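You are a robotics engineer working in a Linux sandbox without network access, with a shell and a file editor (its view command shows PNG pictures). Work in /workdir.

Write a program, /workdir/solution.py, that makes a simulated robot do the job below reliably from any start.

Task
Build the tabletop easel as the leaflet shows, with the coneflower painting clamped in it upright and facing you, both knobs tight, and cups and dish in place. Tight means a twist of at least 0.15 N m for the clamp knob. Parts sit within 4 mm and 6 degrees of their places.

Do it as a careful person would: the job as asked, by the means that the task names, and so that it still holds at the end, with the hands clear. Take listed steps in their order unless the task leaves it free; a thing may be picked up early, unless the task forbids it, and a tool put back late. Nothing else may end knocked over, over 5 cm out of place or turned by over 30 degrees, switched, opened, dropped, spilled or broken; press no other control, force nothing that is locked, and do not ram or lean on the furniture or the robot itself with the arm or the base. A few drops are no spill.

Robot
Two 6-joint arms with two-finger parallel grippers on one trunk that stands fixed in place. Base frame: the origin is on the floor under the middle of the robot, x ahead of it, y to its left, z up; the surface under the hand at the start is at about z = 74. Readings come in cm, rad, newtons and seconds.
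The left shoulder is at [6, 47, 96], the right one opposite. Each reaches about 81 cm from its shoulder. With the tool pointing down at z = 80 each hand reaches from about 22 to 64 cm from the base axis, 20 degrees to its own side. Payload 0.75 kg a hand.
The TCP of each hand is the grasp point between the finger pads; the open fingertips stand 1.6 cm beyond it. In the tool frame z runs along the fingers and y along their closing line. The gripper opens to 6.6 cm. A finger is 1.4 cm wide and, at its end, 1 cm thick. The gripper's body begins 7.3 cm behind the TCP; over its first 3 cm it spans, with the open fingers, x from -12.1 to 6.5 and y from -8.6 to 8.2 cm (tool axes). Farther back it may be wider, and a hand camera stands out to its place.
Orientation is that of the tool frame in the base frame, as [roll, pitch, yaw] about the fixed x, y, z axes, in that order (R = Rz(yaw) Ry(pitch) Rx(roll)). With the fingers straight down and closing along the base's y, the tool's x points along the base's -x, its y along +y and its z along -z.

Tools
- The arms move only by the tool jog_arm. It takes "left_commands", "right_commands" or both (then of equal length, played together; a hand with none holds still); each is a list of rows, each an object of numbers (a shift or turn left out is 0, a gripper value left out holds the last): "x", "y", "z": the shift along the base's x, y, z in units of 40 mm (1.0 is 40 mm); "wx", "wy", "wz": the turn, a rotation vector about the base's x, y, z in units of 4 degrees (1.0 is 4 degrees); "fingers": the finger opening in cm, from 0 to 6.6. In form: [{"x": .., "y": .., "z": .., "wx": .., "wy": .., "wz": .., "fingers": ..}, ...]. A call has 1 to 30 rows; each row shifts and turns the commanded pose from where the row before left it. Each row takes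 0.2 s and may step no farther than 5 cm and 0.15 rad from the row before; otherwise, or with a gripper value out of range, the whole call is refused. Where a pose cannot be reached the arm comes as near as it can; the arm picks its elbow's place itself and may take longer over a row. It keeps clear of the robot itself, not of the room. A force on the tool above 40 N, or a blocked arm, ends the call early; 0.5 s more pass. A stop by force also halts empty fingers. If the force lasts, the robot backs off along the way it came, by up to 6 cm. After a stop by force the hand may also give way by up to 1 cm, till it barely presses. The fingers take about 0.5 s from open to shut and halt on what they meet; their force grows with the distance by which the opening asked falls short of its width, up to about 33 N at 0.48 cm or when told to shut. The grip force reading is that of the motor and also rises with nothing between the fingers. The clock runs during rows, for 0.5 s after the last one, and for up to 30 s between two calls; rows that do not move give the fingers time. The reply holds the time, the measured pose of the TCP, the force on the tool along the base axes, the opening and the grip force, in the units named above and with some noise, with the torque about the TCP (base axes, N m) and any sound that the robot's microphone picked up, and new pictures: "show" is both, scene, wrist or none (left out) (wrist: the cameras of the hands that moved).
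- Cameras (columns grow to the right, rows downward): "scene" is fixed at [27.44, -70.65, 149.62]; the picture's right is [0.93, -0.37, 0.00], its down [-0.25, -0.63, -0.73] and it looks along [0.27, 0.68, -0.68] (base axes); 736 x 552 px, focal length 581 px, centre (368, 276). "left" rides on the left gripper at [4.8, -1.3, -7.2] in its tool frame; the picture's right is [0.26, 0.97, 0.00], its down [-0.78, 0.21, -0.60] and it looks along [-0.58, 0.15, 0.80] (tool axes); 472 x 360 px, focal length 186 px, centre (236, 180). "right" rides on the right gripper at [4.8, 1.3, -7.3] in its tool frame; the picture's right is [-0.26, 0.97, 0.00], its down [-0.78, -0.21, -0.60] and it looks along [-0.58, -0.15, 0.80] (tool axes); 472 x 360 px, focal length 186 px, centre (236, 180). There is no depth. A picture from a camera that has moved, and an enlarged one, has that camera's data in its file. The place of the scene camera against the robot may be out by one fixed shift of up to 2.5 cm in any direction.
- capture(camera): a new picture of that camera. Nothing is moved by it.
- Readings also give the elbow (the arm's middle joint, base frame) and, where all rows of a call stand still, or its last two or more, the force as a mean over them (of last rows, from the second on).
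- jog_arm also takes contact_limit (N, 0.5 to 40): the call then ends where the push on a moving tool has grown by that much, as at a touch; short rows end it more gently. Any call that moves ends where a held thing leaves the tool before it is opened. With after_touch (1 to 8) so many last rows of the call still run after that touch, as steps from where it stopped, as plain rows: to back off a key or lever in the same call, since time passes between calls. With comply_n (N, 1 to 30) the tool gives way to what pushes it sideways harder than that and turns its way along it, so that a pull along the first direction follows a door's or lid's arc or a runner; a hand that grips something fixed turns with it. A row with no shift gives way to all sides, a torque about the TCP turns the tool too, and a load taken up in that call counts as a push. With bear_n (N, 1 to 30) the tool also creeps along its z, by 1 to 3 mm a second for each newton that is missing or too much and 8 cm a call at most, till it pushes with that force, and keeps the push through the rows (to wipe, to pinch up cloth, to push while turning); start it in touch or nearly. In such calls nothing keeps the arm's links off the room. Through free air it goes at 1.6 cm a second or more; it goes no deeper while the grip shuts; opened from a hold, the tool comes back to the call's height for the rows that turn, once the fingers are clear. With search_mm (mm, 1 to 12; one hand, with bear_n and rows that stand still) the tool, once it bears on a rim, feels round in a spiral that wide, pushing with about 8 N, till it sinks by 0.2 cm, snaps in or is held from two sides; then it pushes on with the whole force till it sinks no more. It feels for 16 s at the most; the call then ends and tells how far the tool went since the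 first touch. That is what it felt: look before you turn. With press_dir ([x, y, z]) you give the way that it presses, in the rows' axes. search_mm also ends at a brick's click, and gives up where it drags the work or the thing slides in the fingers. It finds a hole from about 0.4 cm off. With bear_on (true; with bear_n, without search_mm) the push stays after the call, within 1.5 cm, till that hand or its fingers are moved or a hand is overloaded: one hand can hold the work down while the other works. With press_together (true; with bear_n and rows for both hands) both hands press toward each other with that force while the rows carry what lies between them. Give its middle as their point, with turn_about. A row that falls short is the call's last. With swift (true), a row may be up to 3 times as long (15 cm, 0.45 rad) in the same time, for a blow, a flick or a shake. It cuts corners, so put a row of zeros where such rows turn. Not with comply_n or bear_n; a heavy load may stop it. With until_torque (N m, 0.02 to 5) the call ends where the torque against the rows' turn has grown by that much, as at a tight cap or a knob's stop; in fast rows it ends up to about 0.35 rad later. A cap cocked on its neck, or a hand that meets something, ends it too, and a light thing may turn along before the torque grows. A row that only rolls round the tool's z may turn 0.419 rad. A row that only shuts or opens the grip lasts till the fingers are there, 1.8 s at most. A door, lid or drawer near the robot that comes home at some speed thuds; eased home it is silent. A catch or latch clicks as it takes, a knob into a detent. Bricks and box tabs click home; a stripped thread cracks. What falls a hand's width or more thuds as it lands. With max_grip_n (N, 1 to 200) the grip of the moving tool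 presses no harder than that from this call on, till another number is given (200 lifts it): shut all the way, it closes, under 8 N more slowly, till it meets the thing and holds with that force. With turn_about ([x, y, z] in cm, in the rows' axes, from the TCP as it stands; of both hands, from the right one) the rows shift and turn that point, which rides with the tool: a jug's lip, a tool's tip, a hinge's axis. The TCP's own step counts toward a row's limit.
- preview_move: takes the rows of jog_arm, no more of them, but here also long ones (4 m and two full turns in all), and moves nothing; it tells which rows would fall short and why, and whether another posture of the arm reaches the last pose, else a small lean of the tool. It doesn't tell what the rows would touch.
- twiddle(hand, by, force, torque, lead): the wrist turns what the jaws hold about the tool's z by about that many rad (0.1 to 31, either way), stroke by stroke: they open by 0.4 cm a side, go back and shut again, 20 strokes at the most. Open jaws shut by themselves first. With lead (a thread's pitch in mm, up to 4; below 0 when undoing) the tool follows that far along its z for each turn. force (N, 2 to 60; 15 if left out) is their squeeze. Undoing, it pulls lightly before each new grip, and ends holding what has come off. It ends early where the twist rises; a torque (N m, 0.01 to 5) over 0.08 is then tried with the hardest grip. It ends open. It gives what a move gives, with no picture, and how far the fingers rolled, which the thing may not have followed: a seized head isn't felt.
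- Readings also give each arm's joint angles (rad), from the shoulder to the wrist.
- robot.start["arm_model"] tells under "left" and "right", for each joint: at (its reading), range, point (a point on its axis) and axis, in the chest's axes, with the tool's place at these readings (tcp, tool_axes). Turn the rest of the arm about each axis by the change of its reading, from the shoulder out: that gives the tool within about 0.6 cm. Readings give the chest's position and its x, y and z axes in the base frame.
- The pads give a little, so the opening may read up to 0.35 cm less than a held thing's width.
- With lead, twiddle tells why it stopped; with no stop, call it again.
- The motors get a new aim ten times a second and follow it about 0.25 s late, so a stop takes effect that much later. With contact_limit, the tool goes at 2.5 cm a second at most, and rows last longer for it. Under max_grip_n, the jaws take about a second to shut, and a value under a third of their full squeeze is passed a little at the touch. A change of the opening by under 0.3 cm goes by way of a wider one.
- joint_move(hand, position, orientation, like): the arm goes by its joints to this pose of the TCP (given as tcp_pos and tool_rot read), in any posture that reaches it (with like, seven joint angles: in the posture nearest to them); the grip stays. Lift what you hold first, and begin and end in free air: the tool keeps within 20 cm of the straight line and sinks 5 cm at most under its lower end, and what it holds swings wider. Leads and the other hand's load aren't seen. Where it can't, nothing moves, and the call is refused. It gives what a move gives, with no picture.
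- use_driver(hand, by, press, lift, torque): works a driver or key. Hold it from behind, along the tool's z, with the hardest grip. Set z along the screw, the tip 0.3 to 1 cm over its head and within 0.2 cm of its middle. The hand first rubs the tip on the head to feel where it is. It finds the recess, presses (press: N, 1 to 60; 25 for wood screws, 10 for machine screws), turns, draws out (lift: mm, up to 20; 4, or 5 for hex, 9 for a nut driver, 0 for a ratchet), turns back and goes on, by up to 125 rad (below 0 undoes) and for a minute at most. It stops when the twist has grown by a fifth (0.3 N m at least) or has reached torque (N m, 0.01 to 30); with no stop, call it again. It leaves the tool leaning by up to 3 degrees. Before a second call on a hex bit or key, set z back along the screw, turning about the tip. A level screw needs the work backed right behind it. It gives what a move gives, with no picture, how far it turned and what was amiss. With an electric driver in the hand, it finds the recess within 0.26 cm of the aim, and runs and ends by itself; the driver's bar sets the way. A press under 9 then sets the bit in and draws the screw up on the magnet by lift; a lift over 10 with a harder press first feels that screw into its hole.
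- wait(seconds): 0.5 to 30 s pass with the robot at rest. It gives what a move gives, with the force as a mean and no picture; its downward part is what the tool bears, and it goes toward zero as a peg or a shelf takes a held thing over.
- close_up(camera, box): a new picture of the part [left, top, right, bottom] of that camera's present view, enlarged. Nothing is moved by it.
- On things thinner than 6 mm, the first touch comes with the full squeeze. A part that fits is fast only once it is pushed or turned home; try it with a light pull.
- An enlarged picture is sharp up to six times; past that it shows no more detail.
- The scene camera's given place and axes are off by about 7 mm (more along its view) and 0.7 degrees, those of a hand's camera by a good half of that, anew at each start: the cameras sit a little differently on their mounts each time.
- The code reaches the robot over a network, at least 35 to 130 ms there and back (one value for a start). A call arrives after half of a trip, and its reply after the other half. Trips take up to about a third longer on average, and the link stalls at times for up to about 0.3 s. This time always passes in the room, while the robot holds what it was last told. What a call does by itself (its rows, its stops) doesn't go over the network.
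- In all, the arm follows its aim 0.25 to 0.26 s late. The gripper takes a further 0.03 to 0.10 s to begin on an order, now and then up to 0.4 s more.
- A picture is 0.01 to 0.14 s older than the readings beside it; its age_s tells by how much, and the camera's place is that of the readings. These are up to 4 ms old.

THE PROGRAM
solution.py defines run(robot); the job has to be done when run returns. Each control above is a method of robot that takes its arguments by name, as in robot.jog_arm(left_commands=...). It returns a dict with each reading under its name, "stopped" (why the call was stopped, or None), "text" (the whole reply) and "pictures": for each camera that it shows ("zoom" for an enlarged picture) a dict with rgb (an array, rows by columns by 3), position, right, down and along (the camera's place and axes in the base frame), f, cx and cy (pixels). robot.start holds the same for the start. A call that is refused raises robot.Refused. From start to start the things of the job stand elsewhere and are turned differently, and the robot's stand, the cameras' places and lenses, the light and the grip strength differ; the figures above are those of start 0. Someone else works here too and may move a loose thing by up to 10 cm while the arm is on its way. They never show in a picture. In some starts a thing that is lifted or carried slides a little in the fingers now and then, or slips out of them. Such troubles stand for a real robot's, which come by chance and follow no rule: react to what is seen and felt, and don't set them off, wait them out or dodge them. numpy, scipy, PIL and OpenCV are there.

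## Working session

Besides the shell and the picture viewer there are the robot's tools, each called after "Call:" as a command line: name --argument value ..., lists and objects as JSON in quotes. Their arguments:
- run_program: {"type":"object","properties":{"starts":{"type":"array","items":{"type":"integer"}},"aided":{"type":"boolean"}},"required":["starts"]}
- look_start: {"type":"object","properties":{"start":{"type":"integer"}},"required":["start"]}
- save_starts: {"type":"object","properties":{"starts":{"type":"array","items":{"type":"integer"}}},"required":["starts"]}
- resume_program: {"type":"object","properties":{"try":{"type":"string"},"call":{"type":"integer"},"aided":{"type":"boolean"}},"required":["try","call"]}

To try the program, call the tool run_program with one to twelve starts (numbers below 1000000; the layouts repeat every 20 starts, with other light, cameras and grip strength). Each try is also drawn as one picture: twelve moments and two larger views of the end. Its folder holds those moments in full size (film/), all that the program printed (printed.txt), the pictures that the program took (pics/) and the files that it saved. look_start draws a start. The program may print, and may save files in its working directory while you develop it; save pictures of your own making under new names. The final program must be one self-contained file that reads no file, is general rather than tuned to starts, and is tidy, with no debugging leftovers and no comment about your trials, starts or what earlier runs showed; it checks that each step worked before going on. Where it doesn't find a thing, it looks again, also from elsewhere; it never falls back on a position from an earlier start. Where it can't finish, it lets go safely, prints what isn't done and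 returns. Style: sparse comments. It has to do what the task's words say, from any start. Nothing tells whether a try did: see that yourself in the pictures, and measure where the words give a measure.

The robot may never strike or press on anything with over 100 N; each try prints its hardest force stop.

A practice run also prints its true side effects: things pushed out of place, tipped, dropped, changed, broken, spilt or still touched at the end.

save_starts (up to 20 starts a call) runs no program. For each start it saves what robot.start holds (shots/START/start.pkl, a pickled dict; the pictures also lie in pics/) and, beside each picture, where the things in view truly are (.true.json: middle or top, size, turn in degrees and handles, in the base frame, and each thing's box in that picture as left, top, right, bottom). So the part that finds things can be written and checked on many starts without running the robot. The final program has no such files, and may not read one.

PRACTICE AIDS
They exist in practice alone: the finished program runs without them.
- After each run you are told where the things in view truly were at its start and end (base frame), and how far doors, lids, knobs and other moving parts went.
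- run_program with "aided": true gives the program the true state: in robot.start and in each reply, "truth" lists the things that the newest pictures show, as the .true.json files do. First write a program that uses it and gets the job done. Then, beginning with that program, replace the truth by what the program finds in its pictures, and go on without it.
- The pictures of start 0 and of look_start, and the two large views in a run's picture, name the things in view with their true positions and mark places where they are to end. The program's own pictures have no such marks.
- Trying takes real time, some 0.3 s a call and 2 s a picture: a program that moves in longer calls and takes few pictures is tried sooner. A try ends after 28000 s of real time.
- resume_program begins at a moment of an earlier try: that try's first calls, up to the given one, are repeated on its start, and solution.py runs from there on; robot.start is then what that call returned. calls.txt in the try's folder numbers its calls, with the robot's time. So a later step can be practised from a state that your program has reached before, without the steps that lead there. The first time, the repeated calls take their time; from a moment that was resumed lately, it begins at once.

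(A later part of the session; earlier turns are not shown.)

```bash
cd /workdir; sed -n 1,410p src/g_handling.py
```

```text
# ---------------------------------------------------------------- ways to hold the parts

STEPS = (-6.5, -4, -2, 0, 2, 4, 6.5)
SPINS = turn(Z, np.arange(0, 360, 15))
# For each grip: the point between the pads, the line that they close along, and the width.
GRIPS = {
    'base': [(apply(FRAME, (0, s * SPAN, SOCKET - 2.4)), Y, 3.57) for s in SIDES],
    'upright': [((0, 0, z), axis, width) for z in range(6, 23, 3) for axis, width in ((Y, 1.98), (X, 1.38))],
    'peg': [((0, 0, 0.85), Y, 1.4), ((0, 0, -1.2), Y, 0.57), ((0, 0, -0.25), Z, 3.5)],
    'ledge': [((-1.05, y, 0.9), X, 5.1) for y in STEPS] + [((-1.75, y, 1.14), Z, 2.28) for y in STEPS],
    'painting': [((0, s * 7.2, z), X, 0.4) for s in SIDES for z in (1.5, 3.5, 5.5, 7.5, 9.5)]
    + [((0, y, z), X, 0.4) for y in np.arange(-6, 7, 1.5) for z in (0.8, 10.2)],
    'clamp': [((-0.2, y, 0.85), X, 3.4) for y in STEPS] + [((0.3, y, 0.8), Z, 1.6) for y in STEPS],
    'rail': [((0, y, 0.72), X, 2.4) for y in STEPS] + [((0, y, 0.6), Z, 1.2) for y in STEPS[1:-1]],
    'knob': [((0, 0, 1.05), Y, 2.68), ((0.3, 0, 0.8), Z, 1.6)],
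    'cup': [((0, 0, 2.5), Y, 4.2), ((0, 2.02, 2.9), Y, 0.15)],
    'dish': [((0, y, 1.3), X, 4.4) for y in (-2, 0, 2)] + [((0, 3.15, 1.5), Y, 0.3), ((2.05, 0, 1.5), X, 0.3)],
}
OFF_CENTRE = {'upright': 0.14, 'ledge': 0.3, 'painting': 0.12, 'clamp': 0.3, 'rail': 0.35}
WIDER, LOOSE, SHALLOW = 1.6, 0.8, 0.3
# Stages of tilting the painting up with the lower finger: its tilt, the fingers' slant, and how far the fingertip
# is led past the edge, along the painting and level. The finger gets under an edge that juts out, or else pries
# up an edge that lies flat by pressing the painting against a stop, and slips under it once it stands steeply.
JUTTING = np.array([(0, 32, -0.6, 0), (0, 32, 0.5, 0.9), (4, 29, 0.4, 1.3), (12, 25, 0.4, 1.7), (25, 27, 0.4, 2.2),
                    (38, 39, 0.5, 2.6), (48, 51, 0.9, 2.7), (54, 60, 1.5, 2.7), (56, 66, 2, 2.7)])
PRYING = np.array([(0, 78, -0.5, 0), (0, 78, 1, 0), (16, 76, 0.8, 0), (33, 68, 0.8, 0), (50, 56, 0.8, 0),
                   (66, 41, 0.8, 0), (78, 24, 1, 0), (72, 45, 2, 0), (62, 66, 2, 0)])
SCOOP_GAP, TILT_GAP, NUDGE = 6.2, 3.6, 1.3


class Holds:
    """Poses G of the tool in a part's frame, by kind of hold and by the part's symmetries."""

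    def __init__(self, name, G, width, cost, spun=True):
        self.name, self.width, self.cost = name, np.asarray(width, float), np.asarray(cost, float)
        self.G = SPINS[::24 if not spun else 1 if name in ROUND else 12 if name in TWOFOLD else 24] @ G[:, None]

    def only(self, some):
        return Holds(self.name, self.G[some, 0], self.width[some], self.cost[some])

    def askew(self, T, shoulders):
        """Some holds from above on a part that lies at T, turned off square about the vertical and raised a little."""
        poses = (T @ self.G).reshape(-1, 4, 4)
        some = np.flatnonzero((poses[:, 2, 2] < -0.3) & (np.abs(poses[:, 2, 1]) < 0.3))
        stretch = np.min([norm(apply(poses[some], -20 * Z) - shoulder, axis=1) for shoulder in shoulders], 0)
        some = np.union1d(some[np.argsort(stretch)[:200]], RANDOM.permutation(some)[:400])
        degrees, lifts = box((-32, -16, 0, 16, 32), (0, 0.25), (0,)).T[:2, :, None]
        pads, kinds = apply(poses[some], PAD), some // self.G.shape[1]
        G = inv(T) @ shift(z=lifts) @ pose(pads) @ turn(Z, degrees) @ pose(-pads) @ poses[some]
        width, cost = self.width[kinds] + 2 * np.tan(np.abs(degrees) * DEG), self.cost[kinds] + np.abs(degrees) / 8 + 3 * lifts
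        return Holds(self.name, G.reshape(-1, 4, 4), width.ravel(), cost.ravel(), False)

    def rate(self, arm, tracks, extra, bodies):
        """Arm.reach for a track from each pose, by hold and symmetry."""
        cost, q = arm.reach(tracks, np.repeat(np.minimum(self.width + extra, OPEN), self.G.shape[1]), bodies, 0.05)
        return cost.reshape(self.G.shape[:2]), q[:, 0].reshape(*self.G.shape[:2], 6)


@functools.cache
def all_holds(name, degrees=15):
    shape, rows = SHAPES[name], []
    points = shape.P[np.unique(shape.P // min(0.7, shape.radius / 6), axis=0, return_index=True)[1]]
    for point, axis, width in GRIPS[name]:
        turns = (turn(Y, np.arange(0, 360, degrees))[:, None] @ SPINS[::12]).reshape(-1, 4, 4)
        poses = pose(point, facing(np.roll(axis, 1), axis)) @ turns @ pose(-PAD)
        local = apply(inv(poses), points)
        room = [solid.depth(local) - 0.7 for solid in gripper_shape(1).solids + gripper_shape(-1).solids]
        room += [solid.depth(local - (0, s * (width / 2 + 0.15), 0)) for s in SIDES for solid in FINGERS[s].solids]
        cost = OFF_CENTRE.get(name, 0.06) * norm(point - shape.centre) + (name == 'cup' and width < 1)
        rows += [(G @ shift(z=-back), width, cost + 3 * back) for G in poses[np.min(room, (0, 2)) > 0] for back in (0, SHALLOW)]
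    return Holds(name, *map(np.array, zip(*rows)))


def cheapest(cost, most):
    return np.argsort(cost)[:min(np.isfinite(cost).sum(), most)]


def leaning(way, degrees):
    """Downward directions that lean along a level way by these angles."""
    return np.outer(np.sin(degrees * DEG), way) - np.outer(np.cos(degrees * DEG), Z)


def lies_flat(part, T):
    return part.name == 'painting' and abs(T[2, 0]) > 0.8 and not part.held


def scoop(T, G, ground):
    """For holds G on a painting that lies at T: the tracks of the slanted tool that bring its lower finger under the
    edge, the fingers' opening, and how far they then reach under; 0 where there is no way."""
    pad, way = apply(G, PAD), G[:, :3, 2]
    inset = np.min(((8, 5.5) + np.sign(way[:, 1:]) * (pad[:, 1:] - (0, 5.5))) / (np.abs(way[:, 1:]) + 1e-9), 1)
    edge, ahead, across = apply(T, pad - way * inset[:, None]), unit(way @ T[:3, :3].T * (1, 1, 0)), (T @ G)[:, :3, 0]
    floor = np.max([ground.height(edge + a * ahead + b * across) for a in (-1.5, 0, 1, 1.7) for b in (-1.1, 1.1)], 0)
    room = np.minimum(edge[:, 2] - 0.2 - 0.7 * np.abs(across[:, 2]) - floor, 1.5)
    length, slacks = np.abs(way[:, 1:]) @ (16, 11), np.arange(0.1, 0.9, 0.1)
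    beyond = [edge + (length + slacks[:, None])[..., None] * ahead + b * across for b in (-2.5, 2.5)]
    stopped = np.min([ground.height(points) for points in beyond], 0) > edge[:, 2] + 0.5
    square = (np.abs(way).max(1) > 0.99) & (abs(T[2, 0]) > 0.998) & (norm(np.cross(pad - (0, 0, 5.5), way), axis=1) < 2.1)
    high, flat = room > 1.3, room < 0.5
    under = np.where(high, (room - 0.89) / 0.45, 1.7 * square * ((room > 0.95) | flat & stopped.any(0))) * (inset < 1)
    stages = np.where(flat[:, None, None], PRYING, JUTTING)
    stages[flat, 1:, 3] = slacks[stopped.argmax(0)][flat, None]
    stages[high] = (0, 27, -0.7, 0)
    stages[high, 1:, 2] = 0.89 * under[high, None] + 0.6
    tilt, slant, past, surplus = (stages * (DEG, DEG, 1, 1)).transpose(2, 0, 1)[..., None]
    ahead, radius, gap = ahead[:, None], length[:, None, None] - past, np.where(high, SCOOP_GAP, TILT_GAP)
    tips = edge[:, None] + (radius + past + surplus - radius * np.cos(tilt)) * ahead
    tips += Z * (radius * np.sin(tilt) - 0.2 + (tilt == 0) * (np.cos(slant) - room[:, None, None]))
    R = facing(np.cos(slant) * ahead - np.sin(slant) * Z, (T @ G)[:, None, :3, 1])
    return pose(tips, R) @ shift(y=np.sign(R[..., 2, 1]) * gap[:, None] / 2, z=-1.6), gap, under


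def overlap(part):
    """How far the fingertips reach onto the painting that they hold."""
    return np.min((8, 5.5) - np.abs(apply(inv(part.local), 1.6 * Z)[1:] - (0, 5.5)))


class Place:
    """Where a part goes. It goes down its own z for depth once its mouths meet the bodies in sight, entering
    by one of the entries: tracks of poses against that of the first touch."""

    last = 0.0

    def __init__(self, where, depth, sight, mouths=((0, 0, 0),), entries=shift(z=np.array([(0.25, -0.7)])), above=2.0):
        self.where, self.depth, self.sight, self.entries = where, depth, sight, entries
        self.mouths, self.above = np.array(mouths, float), above

    def pose(self, out=0.0):
        return self.where() @ shift(z=out)

    def track(self):
        return self.pose(np.r_[self.depth + self.above, np.linspace(self.depth, self.last, 2 + int(self.depth / 3))])


class Recess(Place):
    """A place into which a part sinks the last bit by its own weight."""

    last = 0.25


class Thread(Place):
    """A place that a part is screwed down into."""

    def track(self):
        return self.pose(self.depth + np.array((self.above, 0, 0, 0))) @ turn(Z, np.array((0, 0, -15, -30)))


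class Spot:
    """A pose in which a part can be set down."""

    def __init__(self, T):
        self.T, self.mouths = T, np.zeros((0, 3))

    def track(self):
        return shift(z=np.array((3, 0))) @ self.T


# ---------------------------------------------------------------- planning a part's way

class Planner(Bench):
    def holder(self, part):
        return next((arm for arm in self.arms if arm.held is part), None)

    def scenery(self, part):
        return self.fixed + [p for p in self.parts if p is not part and not p.held]

    def approaches(self, arm, part, holds, T=None, more=()):
        """Costs and joint angles, by hold and symmetry, of picking the part up."""
        T, G = part.T if T is None else T, holds.G.reshape(-1, 4, 4)
        poses, extra, toil, start = (T @ G)[:, None], WIDER, 0, (T @ G)[:, None] @ shift(z=-7)
        if lies_flat(part, T):
            poses, gap, under = scoop(T, G, self.ground())
            poses[under == 0] = np.nan
            toil = np.where(gap == TILT_GAP, 2 + 20 * (poses[:, 0, 2, 2] < -0.9), 2.5 * (1.3 - under))[:, None]
            poses, extra, start = shift(z=0.1) @ poses, gap - 0.4, shift(z=3.5) @ poses[:, :1] @ shift(z=-3)
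        tracks = np.concatenate([start, poses[:, :1] @ shift(z=-2.8), poses, shift(z=3) @ poses[:, -1:]], 1)
        cost, q = holds.rate(arm, tracks, extra, self.scenery(part) + list(more))
        return cost + 0.08 * np.nan_to_num(norm((q - arm.q) * PACE, axis=-1)) + toil, q

    def ease(self, part, T=None, more=()):
        """The least cost of picking the part up."""
        holds, picks = self.beginnings(part, T, more)
        return min(np.min(cost + holds.cost[:, None]) for cost, _ in picks.values())

    def steering(self, part, poses, holds):
        """The cost, arm, hold, width and joint angles with which the part is best gripped and led through the poses."""
        T, options = poses @ holds.G.reshape(-1, 1, 4, 4), []
        tracks = np.concatenate([T[:, :1] @ shift(z=np.array((-6, -3))), T, T[:, -1:] @ shift(z=-5)], 1)
        for arm in self.arms:
            cost, q = holds.rate(arm, tracks, WIDER, self.scenery(part))
            cost += holds.cost[:, None]
            k = np.unravel_index(cost.argmin(), cost.shape)
            options.append((cost[k], arm, holds.G[k], holds.width[k[0]], q[k]))
        return min(options, key=first)

    def deliveries(self, arm, part, holds, place):
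        """Costs and joint angles, by hold and symmetry, of putting the part in its place and drawing back."""
        T = place.track() @ holds.G.reshape(-1, 1, 4, 4)
        cost, q = holds.rate(arm, np.concatenate([T, T[:, -1:] @ shift(z=np.array((-2, -5)))], 1), LOOSE, self.scenery(part))
        seen = apply(inv(holds.G @ arm.camera.local), place.mouths)
        unseen = np.any(np.abs(seen[..., :2] + (0, 0.35) * seen[..., 2:]) > (1.1, 0.45) * seen[..., 2:], -1)
        return cost + 1.5 * unseen.sum(-1) / max(len(place.mouths), 1) + holds.cost[:, None], q

    def crowding(self, arm, G, width, holds):
        """The cost of each hold for the other hand while this one has the hold G."""
        bodies = [Body('hand', body.shape, G @ shift(y=s * (width + LOOSE) / 2))
                  for body, s in zip([arm.hand] + arm.fingers, (0, 1, -1))]
        balls = arm.other.hand_balls(np.minimum(holds.width + WIDER, OPEN))[:, None]
        room = clearance(apply(holds.G, balls[..., :3]), balls[..., 3], bodies)
        return np.where(room > 0.5, 1 / np.maximum(room, 0.5), np.inf)

    def meeting(self, part, giver, given, taken, width):
        """The cost and both arms' joint angles for a handover from the hold given to the hold taken."""
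        R = Rotation.random(1500, RANDOM).as_matrix()
        T = pose(RANDOM.uniform((24, -16, 82), (46, 16, 104), (1500, 3)), R) @ pose(-part.shape.centre)
        bodies = self.scenery(part)
        T = T[self.room_of(part, T, bodies) > 2.5]
        backs = shift(z=np.array((0, -3, -6)))
        mine, q = giver.reach((T @ given)[:, None] @ backs, width[0] + LOOSE, bodies, 1.5)
        T, mine, q = T[mine < np.inf], mine[mine < np.inf], q[mine < np.inf]
        theirs, r = giver.other.reach((T @ taken)[:, None] @ backs, width[1] + WIDER, bodies, 1.5)
        cost = mine + theirs + 0.08 * (apply(T, part.shape.centre)[:, 2] - 82)
        for i in cheapest(cost, 8):
            if min(giver.other.room(r[i], width[1] + WIDER, giver.bodies_at(q[i, 0], width[0])).min(),
                   giver.room(q[i], width[0] + LOOSE, giver.other.bodies_at(r[i, 0], width[1])).min()) > 0.3:
                return cost[i], q[i, 0], r[i, 2]
        return np.inf, None, None

    def handovers(self, part, firsts, starts, ends, twice):
        """Options that go on with a handover: their cost, the first arm, its hold, and what it does next."""
        holds, pairs, options = all_holds(part.name), [], []
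        for arm, start in starts.items():
            onward = ends[arm.other]
            for k in cheapest(ends[arm], 6 * twice):
                back = self.crowding(arm, holds.G[k, 0], holds.width[k], holds).min(1)
                onward = np.minimum(onward, ends[arm][k] + back + holds.cost + 8)
            some = cheapest(onward, 120)
            seconds = holds.only(some)
            for k in cheapest(start + firsts.cost, 24 * (len(some) > 0)):
                cost = (start[k] + firsts.cost[k] + onward[some, None]
                        + self.crowding(arm, firsts.G[k, 0], firsts.width[k], seconds))
                pairs += [(cost[i].min(), arm, k, seconds.G[i, cost[i].argmin()], seconds.width[i])
                          for i in cheapest(cost.min(1), 12 if part.held else 2)]
        for cost, arm, k, G, width in sorted(pairs, key=first)[:24]:
            if cost + (5 if part.name in OFF_CENTRE else 15) < min(options, key=first, default=[np.inf])[0]:
                extra, *angles = self.meeting(part, arm, firsts.G[k, 0], G, (firsts.width[k], width))
                options.append((cost + extra + (2 if part.name in OFF_CENTRE else 12), arm, k, (G, width, *angles)))
        return options

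    def spots(self, part, aside):
        """Poses in which the part could lie free of all else: on either side of the easel, and where both hands reach."""
        grid, radius = box(np.arange(-18, 14, 1.5), np.arange(-54, 54.1, 1.5), (0,)), part.shape.radius
        inside = np.min((16.5, 42) - np.abs(grid[:, :2]), 1)
        grid[:, 2] = (TABLE_Z - BOARD_Z) * (inside < 0)
        grid = apply(self.board.T, grid[(np.abs(inside) > min(radius + 0.5, 5)) & (grid[:, 0] - radius > -19)])
        others = [b for b in self.scenery(part) + [self.outline] if b not in (self.board, self.table)]
        room = clearance(grid[:, None] + Z, radius, others, 5)
        cramped = np.where(room > 0.5, 6 / (np.abs(room) + 0.1), np.inf)
        costs = [norm(grid[:, :2] - (40, 22 * side), axis=1) / 8 + np.where(grid[:, 1] * side > 0, cramped, np.inf) for side in SIDES]
        if part.name not in OFF_CENTRE:
            costs += [norm(grid[:, :2] - (30, 6 * side), axis=1) + cramped for side in SIDES]
        points = [grid[i] for cost in costs for i in cheapest(cost, 1)]
        points += [apply(self.base.T, (-1.8, 0, PLATE))] * (part.name in ('knob', 'peg') and not aside)
        ups = np.unique(UPS[part.name], axis=0)
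        if not part.held:
            ups = ups[[np.argmax(ups @ part.T[2, :3])]]
        for point, up in itertools.product(points, ups):
            for R in (SPINS[::24 if part.name in ROUND and up[2] else 3] @ pose(R=swing(up, Z)))[:, :3, :3]:
                lowest = (part.shape.corners @ R.T)[:, 2].min()
                yield Spot(pose(point - (R @ part.shape.centre) * (1, 1, 0) - lowest * Z, R))

    def stagings(self, part, firsts, starts, ends, aside):
        """Options that go on by setting the part down where it can be taken better."""
        holds, options = all_holds(part.name), []
        for spot in self.spots(part, aside):
            puts = []
            for arm, start in starts.items():
                some = cheapest(start + firsts.cost, 40)
                cost = start[some] + self.deliveries(arm, part, firsts.only(some), spot)[0].min(1)
                puts += [(cost[i], arm, some[i]) for i in cheapest(cost, 1)]
            if puts:
                onward = 30 - 5 * (spot.T[2, :3] @ UPS[part.name][0])
                for arm, end in ends.items():
                    some = cheapest(end, 30)
                    again = self.approaches(arm, part, holds.only(some), spot.T, [self.outline] * aside)[0].min(1)
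                    onward = np.min(np.r_[onward, again + end[some]])
                cost, arm, k = min(puts, key=first)
                options.append((cost + onward + 4, arm, k, spot))
        return options

    def beginnings(self, part, T=None, more=()):
        """The holds that there are to begin with, and for each arm their costs and joint angles."""
        arm, holds = self.holder(part), all_holds(part.name)
        if arm:
            return Holds(part.name, inv(part.local)[None], [arm.width], [0]), {arm: (np.zeros((1, 1)), arm.q[None, None])}
        picks = {arm: self.approaches(arm, part, holds, T, more) for arm in self.arms}
        if min(cost.min() for cost, _ in picks.values()) == np.inf and part.name != 'painting':
            holds = all_holds(part.name, 5).askew(part.T if T is None else T, [arm.shoulder.T[:3, 3] for arm in self.arms])
            picks = {arm: self.approaches(arm, part, holds, T, more) for arm in self.arms}
        return holds, picks

    def push_tracks(self, part, T, way, length, ground):
        """Kinds of track on which the fingertips push a part from T that far along the ground, with their opening.
        The painting is so thin that they stand on the ground behind it and push by opening."""
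        across, corners, centre = np.cross(Z, way), apply(T, part.shape.corners), apply(T, part.shape.centre)
        along = (corners - centre) @ way
        rear, top = centre + along.min() * way, corners[along < along.min() + 0.5, 2].max()

        outs = [unit((centre - arm.shoulder.T[:3, 3]) * (1, 1, 0)) for arm in self.arms]
        far = np.concatenate([facing(leaning(out, np.arange(30, 56, 5)), np.cross(Z, out)) for out in outs])

        def tracks(R, ends, height, half):
            tips = box((-0.7, 0.7), (-half, half), (1.6,)) @ R.swapaxes(1, 2)
            toes = np.outer((tips @ way).max(1) * (half > 0), way) + np.outer(tips[..., 2].min(1), Z)
            toes += R[:, :, 2] * (1.6, 1.6, 0) - np.outer(1.6 * (R[:, :, 2] @ way) * (half > 0), way)
            T = pose(ends * (1, 1, 0) + height * Z - toes[:, None], R[:, None])
            return np.concatenate([T[:, :1] @ shift(z=-6), T, T[:, -1:] @ shift(z=-5)], 1)

        if part.name == 'painting':
            strip = rear + np.outer(np.linspace(-3.2 - length, 0.3 + length, 20), way)[:, None] + np.outer((-1, 0, 1), across)
            height, span = ground.height(strip).max(), np.ptp(corners[along < along.min() + 0.5, 2])
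            if height + 0.3 < top - (span - 0.4) / 2 < height + 1.9:
                R = np.concatenate([facing(leaning(across, np.arange(-30, 31, 10)), s * way) for s in SIDES])
                yield tracks(R, rear[None] - 1.5 * way, height + 0.1, 0), 2 * length + 1
            return
        gap, ends = np.clip(np.ptp(corners @ across) / 2 - 2, 0, 3), rear + np.outer((-1, length), way)
        R = np.concatenate([facing(leaning(way, np.arange(-45, 46, 15)), s * across) for s in SIDES])
        heights = np.linspace(corners[:, 2].min() + 0.35, min(top, corners[:, 2].min() + 1.8) - 0.3, 3)
        yield np.concatenate([tracks(R, ends, height, gap / 2 + 1) for height in heights]), gap
        yield np.concatenate([tracks(far, ends, height, 1) for height in heights]), 0
        if part.name == 'dish' and T[2, 2] > 0.8:
            yield tracks(far, centre + np.outer((0, length + 1), way), centre[2] + 0.15, 0), 0

    def push_options(self, part, T, way, length, ground):
        """The cost, arm, track, opening and joint angles of each way to push a part from T."""
        for tracks, gap in self.push_tracks(part, T, way, length, ground):
            for arm in self.arms:
                cost, q = arm.reach(tracks, gap, self.scenery(part), 0.05)
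                cost += 2 * (1 + tracks[:, 0, 2, 2]) + tracks[:, 1, 2, 3] - tracks[:, 1, 2, 3].min()
                if cost.min() < np.inf:
                    yield cost.min(), arm, tracks[cost.argmin()], gap, q[cost.argmin(), 0]

    def room_of(self, part, T, bodies):
        balls = part.shape.balls()
        return clearance(apply(T, balls[:, :3]), balls[:, 3], bodies)

    def pushed(self, part, T, way, ground):
        """The length of a short push that way from T and the part's pose after it; None if something stops it.
        A painting that meets the board's side turns square to it."""
        moved = pose(NUDGE * way) @ T
        both = np.array([T, moved])
        (here, rested), _ = ground.rest(PATTERNS[part.name], apply(both, part.shape.centre), both[:, :3, :3])
        if any(self.room_of(part, moved, [body]) < min(0.3, self.room_of(part, T, [body]) - 0.1) for body in (self.rests, self.base)):
            return None
        if (rested - here)[2, 3] < 0.45:
            level = ground.level(part.name, rested, drop=1.3)
            return NUDGE, rested if level is None else level
        corners, out = apply(T, part.shape.corners), -np.sign(way[1]) * self.board.T[:3, 1]
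        if part.name == 'painting' and way @ out < -0.7:
            lead = corners[np.argmin(corners @ out)]
            squared = pose(lead - out * ((lead - self.board.T[:3, 3]) @ out - 42.25), swing(way, -out)) @ pose(-lead) @ T
            return max(apply(squared - T, part.shape.centre) @ way, 0) + 0.55, squared

    def bumps(self, part, T):
        return self.room_of(part, T, [p for p in self.parts if p not in (part, self.base) and not p.placed]) < 0.2

    def pushes(self, part):
        """Options for pushing a part towards where it can be picked up: cost, arm, track, opening, angles, pose after it."""
        ground, havens = self.ground(), apply(self.board.T, box((0,), (-24, 24), (0,)))
        axes = [unit(a * (1, 1, 0)) for a in part.T[:3, :3].T if abs(a[2]) < 0.5]

        def away(T):
            return norm((apply(T, part.shape.centre) - havens)[:, :2], axis=1).min()

        for way in [s * axis for axis in ((self.board.T @ SPINS[:12:3])[:, :3, 0] if part.name in ROUND + ('dish',) else axes)
                    for s in SIDES]:
            T, toil = part.T, 0
            for length in np.arange(1, 7) * NUDGE:
                step = self.pushed(part, T, way, ground)
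                if step is None:
                    break
                T, toil = step[1], toil + 0.13 + self.bumps(part, step[1])
                options = list(self.push_options(part, part.T, way, length, ground))
                worth = min(30 + away(T) if away(T) < away(part.T) - 0.5 else np.inf, self.ease(part, T)) if options else 0
                for cost, *option in options:
                    yield cost + worth + toil, *option, T

    def nudges(self, part):
        """The like for the painting: the first push on the cheapest way to where a finger gets under it."""
        ground, G, count = self.ground(), all_holds(part.name).G[:, 0], itertools.count(1)
        ways = [s * unit(axis * (1, 1, 0)) for axis in part.T[:3, 1:3].T for s in SIDES]
        queue, seen = [(0, 0, False, [(None, 0, part.T)])], set()
        while queue and len(seen) < 400:
            cost, _, arrived, path = heapq.heappop(queue)
            way, length, T = path[-1]
            if arrived:
                leg = [step for step in path[1:3] if step[0] is path[1][0]]
                options = list(self.push_options(part, part.T, leg[0][0], sum(step[1] for step in leg), ground))
                if not options:
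                    leg, options = leg[:1], list(self.push_options(part, part.T, *leg[0][:2], ground))
                return [(cost + option[0], *option[1:], leg[-1][2]) for option in options]
            key = (*np.rint(apply(T - part.T, part.shape.centre) @ np.transpose(ways[::2]) / NUDGE), length < NUDGE)
            if key in seen or way is not None and not any(self.push_options(part, path[-2][2], way, length, ground)):
                continue
            seen.add(key)
            if way is not None and ground.level(part.name, T, 1.2) is not None and scoop(T, G, ground)[2].any():
                ease = self.ease(part, T)
                if ease < np.inf:
```

```bash
cd /workdir; sed -n 411,818p src/g_handling.py
```

```text
                    heapq.heappush(queue, (cost + ease, next(count), True, path))
            for onward in ways:
                step = self.pushed(part, T, onward, ground)
                if step:
                    on_board = np.max(42 - np.abs(apply(inv(self.board.T) @ step[1], part.shape.corners)[:, 1]))
                    toil = 0.6 + (onward is not way) + 1.5 * self.bumps(part, step[1]) + 2 * (on_board < 2)
                    heapq.heappush(queue, (cost + toil, next(count), False, path + [(onward, *step)]))
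        return []

    def plan(self, part, place, aside=False, staged=0):
        """The cheapest way to go on: the first arm, its hold and joint angles, and a handover, a spot or None."""
        holds, (firsts, picks) = all_holds(part.name), self.beginnings(part)
        starts = {arm: cost.min(1) for arm, (cost, _) in picks.items()}
        ends = {arm: self.deliveries(arm, part, firsts, place)[0].min(1) for arm in starts}
        options = [(np.inf if aside else np.min(starts[arm] + ends[arm]), arm, np.argmin(starts[arm] + ends[arm]), None)
                   for arm in starts]
        if min(options, key=first)[0] > 9:
            if firsts is not holds:
                ends = {arm: self.deliveries(arm, part, holds, place)[0].min(1) for arm in self.arms}
            if part.name in OFF_CENTRE and not aside:
                options += self.handovers(part, firsts, starts, ends, False)
            if min(options, key=first)[0] > 16 and part.name != 'painting':
                options += [(cost + 12 * staged, *rest) for cost, *rest in self.stagings(part, firsts, starts, ends, aside)]
            if min(options, key=first)[0] > 25 and not aside:
                options += self.handovers(part, firsts, starts, ends, True)
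        log('PLAN',part.name,[('%.1f'%o[0],o[1].name[0],type(o[3]).__name__) for o in sorted(options,key=first)[:3]]) #DEV
        cost, arm, k, then = min(options, key=first)
        if cost == np.inf:
            raise Mishap('no way was found to bring the %s to its place' % part.name)
        j = picks[arm][0][k].argmin()
        return arm, firsts.G[k, j], firsts.width[k], picks[arm][1][k, j], then


# ---------------------------------------------------------------- picking, handing over and putting in

class Hands(Planner):
    def fetch(self, part, place, aside=False):
        """Gets the part into a hand that can put it in its place and returns that arm; or just sets it aside."""
        staged = 0
        for _ in range(10):
            if part.held and part.name == 'painting' and overlap(part) < 0.6:
                self.deepen(self.holder(part), part)
            arm, G, width, q, then = self.plan(part, place, aside, staged)
            log('   hold',arm.name,apply(G,PAD),'z',G[:3,2],'y',G[:3,1],'q',q) #DEV
            if not part.held:
                self.pick(arm, part, G, width, q)
            elif then is None:
                return arm
            elif isinstance(then, Spot):
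                self.set_down(arm, part, then)
                staged += 1
                if aside:
                    return None
            else:
                self.hand_over(arm, part, *then)
        raise Mishap('the %s could not be taken hold of' % part.name)

    def views(self, arms, points):
        """Enlarged views of the points from the scene's camera and these arms', if they show any of them."""
        return [self.snap(arm, points) for arm in arms + [None] if self.shows(arm, points, self.parts) > 0.1]

    def look_at(self, arms, part):
        """Sharpens the pose of a part that a hand is near."""
        views = self.views(arms, part.corners)
        self.unsettle(part, 0.1)
        if not self.fit(views, [part], 0.55):
            raise Mishap('the %s is not where it was' % part.name)

    def square(self, part, T):
        """Of the part's poses that look alike, takes the one that is turned like T."""
        degrees = heading(inv(T) @ part.T)
        if part.name in ROUND + TWOFOLD + ('upright',):
            self.belief.reframe(part, turn(Z, -degrees if part.name in ROUND else 180 * round(degrees / 180)))

    def identify(self, arm, part):
        """Makes sure from close by how the part lies, or finds where it has gone. True if it is as was thought."""
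        wide, T = self.snap(arm), part.T
        self.orient(wide, [part])
        views = self.views([arm], part.corners + RANDOM.normal(size=part.corners.shape) * 0.4)
        part.found = False
        if not (self.adopt(part, [(T, 1)], views) and self.borne_out(views, part) > 0.7):
            part.found = False
            self.seek([part], views + [wide], T)
        if not part.found:
            raise Mishap('the %s has gone' % part.name)
        self.square(part, T)
        return norm(part.centre - apply(T, part.shape.centre)) < 0.6 and apart(T, part.T)[1] < 10

    def inspect(self, part):
        """Has the nearer hand's camera look at a part."""
        arm = min(self.arms, key=lambda arm: (arm.held is not None, -arm.side * part.centre[1]))
        self.park(arm.other)
        way = unit(part.centre - arm.shoulder.T[:3, 3]) - 0.6 * Z
        self.travel(arm, self.vantage(arm, part.corners, 17 + part.shape.radius, way, 45), OPEN)
        self.identify(arm, part)

    def take_stock(self, lost=()):
        """Surveys the table, and looks from close by for parts that are no longer found."""
        known = self.parts + list(lost)
        self.survey()
        for part in known:
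            if not part.found:
                with contextlib.suppress(Mishap):
                    self.inspect(part)

    def gauge_easel(self):
        """Measures anew where the easel stands, for it slides easily; False if it can't be made out."""
        standing = [p for p in self.parts if p.placed]
        points = np.vstack([p.corners for p in standing])
        views = [self.snap(None, points)] + [self.snap(arm) for arm in self.arms if self.shows(arm, points, standing) > 0.3]
        before, results = self.belief.save(), []
        for cm in (0.15, 0.8, 3):
            self.unsettle(self.base, cm)
            share = fit(self.belief, views, [self.rests] + standing[::-1], self.blockers(), 0)[0]
            results.append((share - 0.02 * cm, self.belief.save()))
            self.belief.restore(before)
            if share > 0.72:
                break
        share, best = max(results, key=first)
        if share > 0.5:
            self.belief.restore(best)
        log('   EASEL',*['%.2f'%r[0] for r in results],(inv(self.board.T)@self.base.T)[:2,3],'%.1f'%heading(inv(self.board.T)@self.base.T)) #DEV
        return share > 0.5

    def shove(self, part):
        options = (self.nudges if part.name == 'painting' else self.pushes)(part)
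        cost, arm, track, gap, q, goal = min(options, key=first, default=[np.inf] * 6)
        if cost == np.inf:
            raise Mishap('the %s can be neither gripped nor pushed' % part.name)
        log('SHOVE',part.name,'%.1f'%cost,arm.name,'%.1f'%gap,apply(inv(self.board.T),[part.centre,apply(goal,part.shape.centre)]).ravel()) #DEV
        self.park(arm.other)
        self.travel(arm, q, gap)
        T = part.T
        if self.identify(arm, part):
            track = pose((part.centre - apply(T, part.shape.centre)) * (1, 1, 0)) @ track
            if part.name == 'painting':
                arm.slide(shift(z=1.5) @ track[1], fingers=0)
                arm.settle(shift(z=0.5) @ track[1], 0.15, PAD)
                arm.settle(shift(z=0.06) @ track[1], 0.07, PAD)
                log('   hover',(arm.T-track[1])[:3,3],arm.force) #DEV
                arm.send([{'fingers': float(opening)} for opening in np.r_[np.linspace(1, gap, int(2 * gap)), gap, gap - 1]])
                arm.draw_back(6)
            else:
                arm.slide(shift(z=1) @ track[1])
                arm.settle(track[1], 0.15, PAD)
                arm.slide(track[2], 0.5)
                arm.draw_back(5, pose(0.4 * unit((track[1] - track[2])[:3, 3]) + 0.5 * Z))
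            part.local = goal
            self.identify(arm, part)
            log('   shoved to',apply(inv(self.board.T),part.centre),part.T[2,:3]) #DEV

    def scoop_up(self, arm, part, G):
        """Brings the lower finger under the lying painting; returns how far."""
        arm.slide(scoop(part.T, G[None], self.ground())[0][0, 0] @ shift(z=-2.6), 2)
        self.look_at([arm], part)
        (track,), (gap,), (under,) = scoop(part.T, G[None], self.ground())
        if gap == TILT_GAP:
            arm.touch_down(track[0])
            arm.slide(shift(z=-0.1) @ track[1], 0.4, pressing=True)
            arm.slide(track[2:], 1.2, pressing=True)
            self.peep(arm,track[-1]) #DEV
            arm.slide(track[-1:], 0.8)
        else:
            arm.settle(shift(z=0.3) @ track[0], 0.13, PAD)
            arm.slide(shift(z=-0.1) @ track[:2], 0.5)
        return under

    def peep(self,arm,T): #DEV
        tip=lambda T:apply(T,(0,-np.sign(T[2,1])*TILT_GAP/2,1.6)); self.snap(arm,tip(arm.T)+box(*[(-2,2)]*3)) #DEV
        log('   peep slant %.0f'%(np.arcsin(-arm.T[2,2])/DEG),'off',tip(arm.T)-tip(T),arm.force) #DEV

    def close_on(self, arm, part, G, width):
        under = self.scoop_up(arm, part, G) if lies_flat(part, part.T) else None
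        if under is None:
            arm.slide(part.T @ G @ shift(z=-2.6), 2)
            self.look_at([arm], part)
            arm.settle(part.T @ G @ shift(z=-2.2), 0.2, PAD, arm.T[:3, 2])
            arm.slide(part.T @ G, 1)
            arm.settle(part.T @ G, 0.13, PAD, tries=3)
            log('   closing, off by',apply(inv(part.T@G)@arm.T,PAD)-PAD,arm.force) #DEV
        arm.grip(0)
        log('   gap %.2f for %.2f'%(arm.gap,width)) #DEV
        if not 0.3 * width - 0.05 < arm.gap < width + (0.35 if under is None else 0.7):
            arm.grip(width + WIDER)
            arm.draw_back()
            raise Mishap('the %s was not gripped' % part.name)
        self.belief.attach(part, arm.hand)
        expected = part.local @ G
        centred = shift(y=-apply(expected, PAD)[1]) @ pose(PAD, swing(expected[:3, 1], Y)) @ pose(-PAD) @ part.local
        arm.held, arm.width, arm.other.held = part, arm.gap + 0.1, None
        part.local, part.level = centred if under is None else shift(z=1.5 - under) @ inv(G), False
        self.unsettle(part, 0.15 if under is None else 0.5)

    def let_go(self, arm, parent=None, back=5):
        if arm.held:
            self.belief.attach(arm.held, parent)
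        arm.held = None
        arm.grip(arm.width + LOOSE)
        arm.draw_back(back)

    def pick(self, arm, part, G, width, q):
        self.park(arm.other)
        self.travel(arm, q, scoop(part.T, G[None], self.ground())[1][0] if lies_flat(part, part.T) else width + WIDER)
        if self.identify(arm, part):
            self.close_on(arm, part, G, width)
            arm.slide(shift(z=max(3, BOARD_Z + 2 - part.corners[:, 2].min())) @ arm.T, 1)
            self.check_hold(arm)

    def deepen(self, arm, part):
        """Stands the painting on its far edge and slides the fingers farther onto it."""
        way = inv(part.local)[:3, 2]
        R = turn(Z, RANDOM.uniform(0, 360, 400))[:, :3, :3] @ swing(np.sign(way) * (np.abs(way) == np.abs(way).max()), -Z)
        places = apply(arm.T, PAD) + RANDOM.normal(size=(400, 3)) * (5, 5, 0)
        T, wobble = self.ground().rest(PATTERNS[part.name], places, R)
        room = self.room_of(part, T, [body for body in self.scenery(part) if body not in (self.board, self.table)])
        cost, q = arm.reach(shift(z=np.array((3, 0, -1.2))) @ (T @ inv(part.local))[:, None], 1, self.obstacles(arm), 1)
        cost += np.where((wobble < 0.1) & (room > 1.5), 0.3 * np.nan_to_num(norm((q[:, 0] - arm.q) * PACE, axis=1)), np.inf)
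        if cost.min() < np.inf:
            self.travel(arm, q[cost.argmin(), 0])
            self.orient(self.snap(arm))
            self.check_hold(arm)
            T, lacking = T[cost.argmin()], 1.3 - overlap(part)
            arm.settle(shift(z=0.5) @ T @ inv(part.local), 0.25)
            self.carry(arm, shift(z=-0.7) @ T)
            arm.grip(0.9)
            self.carry(arm, shift(z=-lacking) @ T)
            arm.target = None
            arm.grip(0)
            part.local = inv(arm.T) @ shift(z=(T - part.T)[2, 3]) @ part.T
            self.unsettle(part, 0.3)
            arm.slide(shift(z=3) @ arm.T, 1)
            self.check_hold(arm)
            log('   deepened to %.2f'%overlap(part),arm.gap) #DEV

    def seize(self, part, poses, holds):
        """Grips a part where it is, so that it can be led through the poses; returns the arm, or None if there is no way."""
        cost, arm, G, width, q = self.steering(part, poses, holds)
        if cost < np.inf:
            self.park(arm.other)
            self.travel(arm, q, width + WIDER)
            self.close_on(arm, part, G, width)
            return arm

    def check_hold(self, arm):
        if not self.gauge_hold(arm):
            raise Mishap('the %s is not in the hand as it should be' % arm.held.name)

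    def gauge_hold(self, arm):
        """Finds how the part sits in the fingers; False if it can't be made out."""
        part, views, local = arm.held, self.views([arm], arm.held.corners), arm.held.local
        self.unsettle(part, 0.1)
        if self.fit(views, [part], 0.62):
            return True
        views = self.views([arm], apply(arm.T, PAD + box(*[(-1, 1)] * 3) * (part.shape.radius + 1)))
        before, results = self.belief.save(), []
        for axis, degrees in [(Y, a) for a in (0, -20, 20, -45, 45, -75, 75)] + [(axis, a) for axis in (X, Z) for a in (-18, 18)]:
            part.local = turn(axis, degrees, PAD) @ local
            self.unsettle(part, 0.6)
            self.fit(views, [part], 0.3)
            results.append((self.borne_out(views, part), self.belief.save()))
            self.belief.restore(before)
        share, best = max(results, key=first)
        log('   rehold',*['%.2f'%r[0] for r in results]) #DEV
        if share > 0.58:
            self.belief.restore(best)
        return share > 0.58

    def hand_over(self, giver, part, G, width, q, r):
        taker = giver.other
        log('   to',apply(G,PAD),'z',G[:3,2],'y',G[:3,1]) #DEV
        self.park(taker)
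        self.travel(giver, q)
        self.check_hold(giver)
        self.travel(taker, r, width + WIDER)
        self.look_at([taker], part)
        self.close_on(taker, part, G, width)
        self.let_go(giver, back=6)
        self.park(giver)
        self.check_hold(taker)

    def carry(self, arm, poses, step=0.5, **limits):
        """Moves the held part through these poses, pressing on what is in its way."""
        arm.slide(poses @ inv(arm.held.local), step, pressing=True, **limits)

    def bring(self, arm, part, place):
        """Brings the part to the beginning of its way in."""
        holds = Holds(part.name, inv(part.local)[None], [arm.width], [0])
        cost, q = self.deliveries(arm, part, holds, place)
        self.belief.reframe(part, inv(holds.G[0, cost.argmin()] @ part.local))
        self.unsettle(part, 0.05)
        self.travel(arm, q[0, cost.argmin()])

    def set_down(self, arm, part, spot):
        self.bring(arm, part, spot)
        self.gauge_hold(arm)
        arm.settle(shift(z=0.6) @ spot.T @ inv(part.local), 0.25)
        self.carry(arm, shift(z=-0.3) @ spot.T)
        self.let_go(arm)
        self.identify(arm, part)

    def sight(self, part, place):
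        """Measures how the held part lies against its place."""
        views = []
        for mouth in place.mouths:
            ends = np.array([apply(part.T, mouth), apply(place.pose(place.depth), mouth)])
            views += self.views(self.arms, (ends[:, None] + box(*[(-1.4, 1.4)] * 3)).reshape(-1, 3))
        self.unsettle(part, 0.03)
        for body in place.sight:
            self.unsettle(body, 0.02)
        if not self.match_up(views, part, place):
            raise Mishap('the %s and its place do not look as they should' % part.name)
        log('   sight',len(views),'off',*[apply(inv(place.pose(place.depth))@part.T,m)-m for m in place.mouths],rotvec(inv(place.pose())@part.T)/DEG) #DEV

    def match_up(self, views, part, place):
        """Fits a part and its place to the views, if need be allowing for them having shifted."""
        before = self.belief.save()
        if self.fit(views, place.sight + [part], 0.55):
            match = np.concatenate([matches(views, body, self.blockers()) for body in place.sight])
            if len(match) < 60 or match.mean() > 0.58:
                return True
            log('   place share %.2f'%match.mean(),len(match)) #DEV
        self.belief.restore(before)
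        self.gauge_easel()
        if part.held:
            self.check_hold(self.holder(part))
        for body in {part, *place.sight}:
            self.unsettle(body, 0.25)
        return self.fit(views, place.sight + [part], 0.5)

    def short(self, part, place):
        """How far the part is from home."""
        return np.mean((apply(inv(place.pose()) @ part.T, place.mouths) - place.mouths)[:, 2])

    def engaged(self, part, place, within=0.45):
        """Whether the part is in its place or on the last of its way there."""
        local, middle = inv(place.pose()) @ part.T, place.mouths.mean(0)
        square = 1 if part.name in ROUND else abs(local[0, 0]) if part.name in TWOFOLD + ('upright',) else local[0, 0]
        return (norm((apply(local, middle) - middle)[:2]) < within and min(square, local[2, 2]) > np.cos(within / 2)
                and -0.6 < self.short(part, place) < place.depth + within - 0.4)

    def watch(self, arm, place):
        """Brings the arm's camera to where it sees a part meet its place."""
        points = apply(place.pose(place.depth), (place.mouths[:, None] + box((-1.5, 1.5), (-1.5, 1.5), (0.3,))).reshape(-1, 3))
        way = unit(points.mean(0) - arm.shoulder.T[:3, 3] + (0, 0, -10))
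        with contextlib.suppress(Mishap):
            self.travel(arm, self.vantage(arm, points, 19 + np.ptp(place.mouths[:, 1]) / 2, way, 50), OPEN)

    def line_up(self, arm, part, place, start):
        for lift, within in ((0.4, 0.15), (0.08, 0.07)):
            T = place.pose(place.depth + lift) @ start @ inv(part.local)
            arm.settle(T, within, apply(part.local, place.mouths.mean(0)), part.T[:3, 2] * (lift > 0.2))
            self.sight(part, place)

    def enter(self, arm, part, place):
        tracks = place.pose(place.depth) @ place.entries @ inv(part.local)
        cost = sum(np.minimum(arm.reach(tracks, arm.width, self.obstacles(arm), least)[0], 9) for least in (-2, -0.6, -0.1, 0.4))
        entry = place.entries[np.argmin(cost + RANDOM.uniform(0, 1.5, len(tracks)))]
        self.line_up(arm, part, place, entry[0])
        self.carry(arm, place.pose(place.depth) @ entry[1:])
        if place.pose()[2, 2] < 0.5:
            self.unsettle(self.base, 0.2)
            self.sight(part, place)
        log('   entered to %.2f'%(place.depth-self.short(part,place)),(inv(place.pose())@part.T)[:2,3],arm.force) #DEV
        return place.depth - self.short(part, place) > min(-0.5 * entry[-1, 2, 3], 0.45 * place.depth)

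    def press_home(self, arm, part, place):
        """Slides the part home by stages, rocking it where it sticks."""
        for _ in range(8 + int(place.depth)):
            short = self.short(part, place)
            out = max(short - (1.3 if short > place.depth - 1.5 else 3), -0.5)
            self.carry(arm, place.pose(out), 0.5 if out < 1 else 1)
            left = self.short(part, place)
            log('   push to %.2f: %.2f'%(out,left),(inv(place.pose())@part.T)[:2,3],arm.force) #DEV
            if left < 0.15:
                return
            if left > max(out, 0) + 0.7 or short - left < 0.1:
                self.carry(arm, place.pose(left))
                with contextlib.suppress(Mishap):
                    self.check_hold(arm)
                    self.sight(part, place)
                left = self.short(part, place)
                if left < 0.15:
                    return
                rocking = turn(np.array((X, Y, -X, -Y)), 2, place.mouths.mean(0))
                self.carry(arm, place.pose(left - 0.6) @ np.concatenate([rocking, [EYE]]))
        raise Mishap('the %s sticks' % part.name)

    def put_in(self, arm, part, place):
        for _ in range(8):
            if self.enter(arm, part, place):
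                return
            self.carry(arm, place.pose(place.depth + 0.7))
            arm.target = None
        raise Mishap('the %s does not go in' % part.name)

    def back_out(self, arm, part, place):
        """Frees the hand of the easel after a mishap: a part that is well in stays there, any other is drawn out."""
        if self.short(part, place) > place.depth - 1.3:
            arm.draw_back(0, pose(place.pose()[:3, 2] * (place.depth + 1.5 - self.short(part, place))))
        if self.short(part, place) < place.depth - 0.2:
            self.let_go(arm, self.base)

    def release(self, arm, part, place):
        self.let_go(arm, self.base)
        self.unsettle(part, 0.15)
        if not self.match_up(self.views(self.arms, part.corners), part, place):
            raise Mishap('the %s did not stay in its place' % part.name)
        log('   REST',part.name,offset(inv(place.pose())@part.T)*(1,1,1,57,57,57)) #DEV
```

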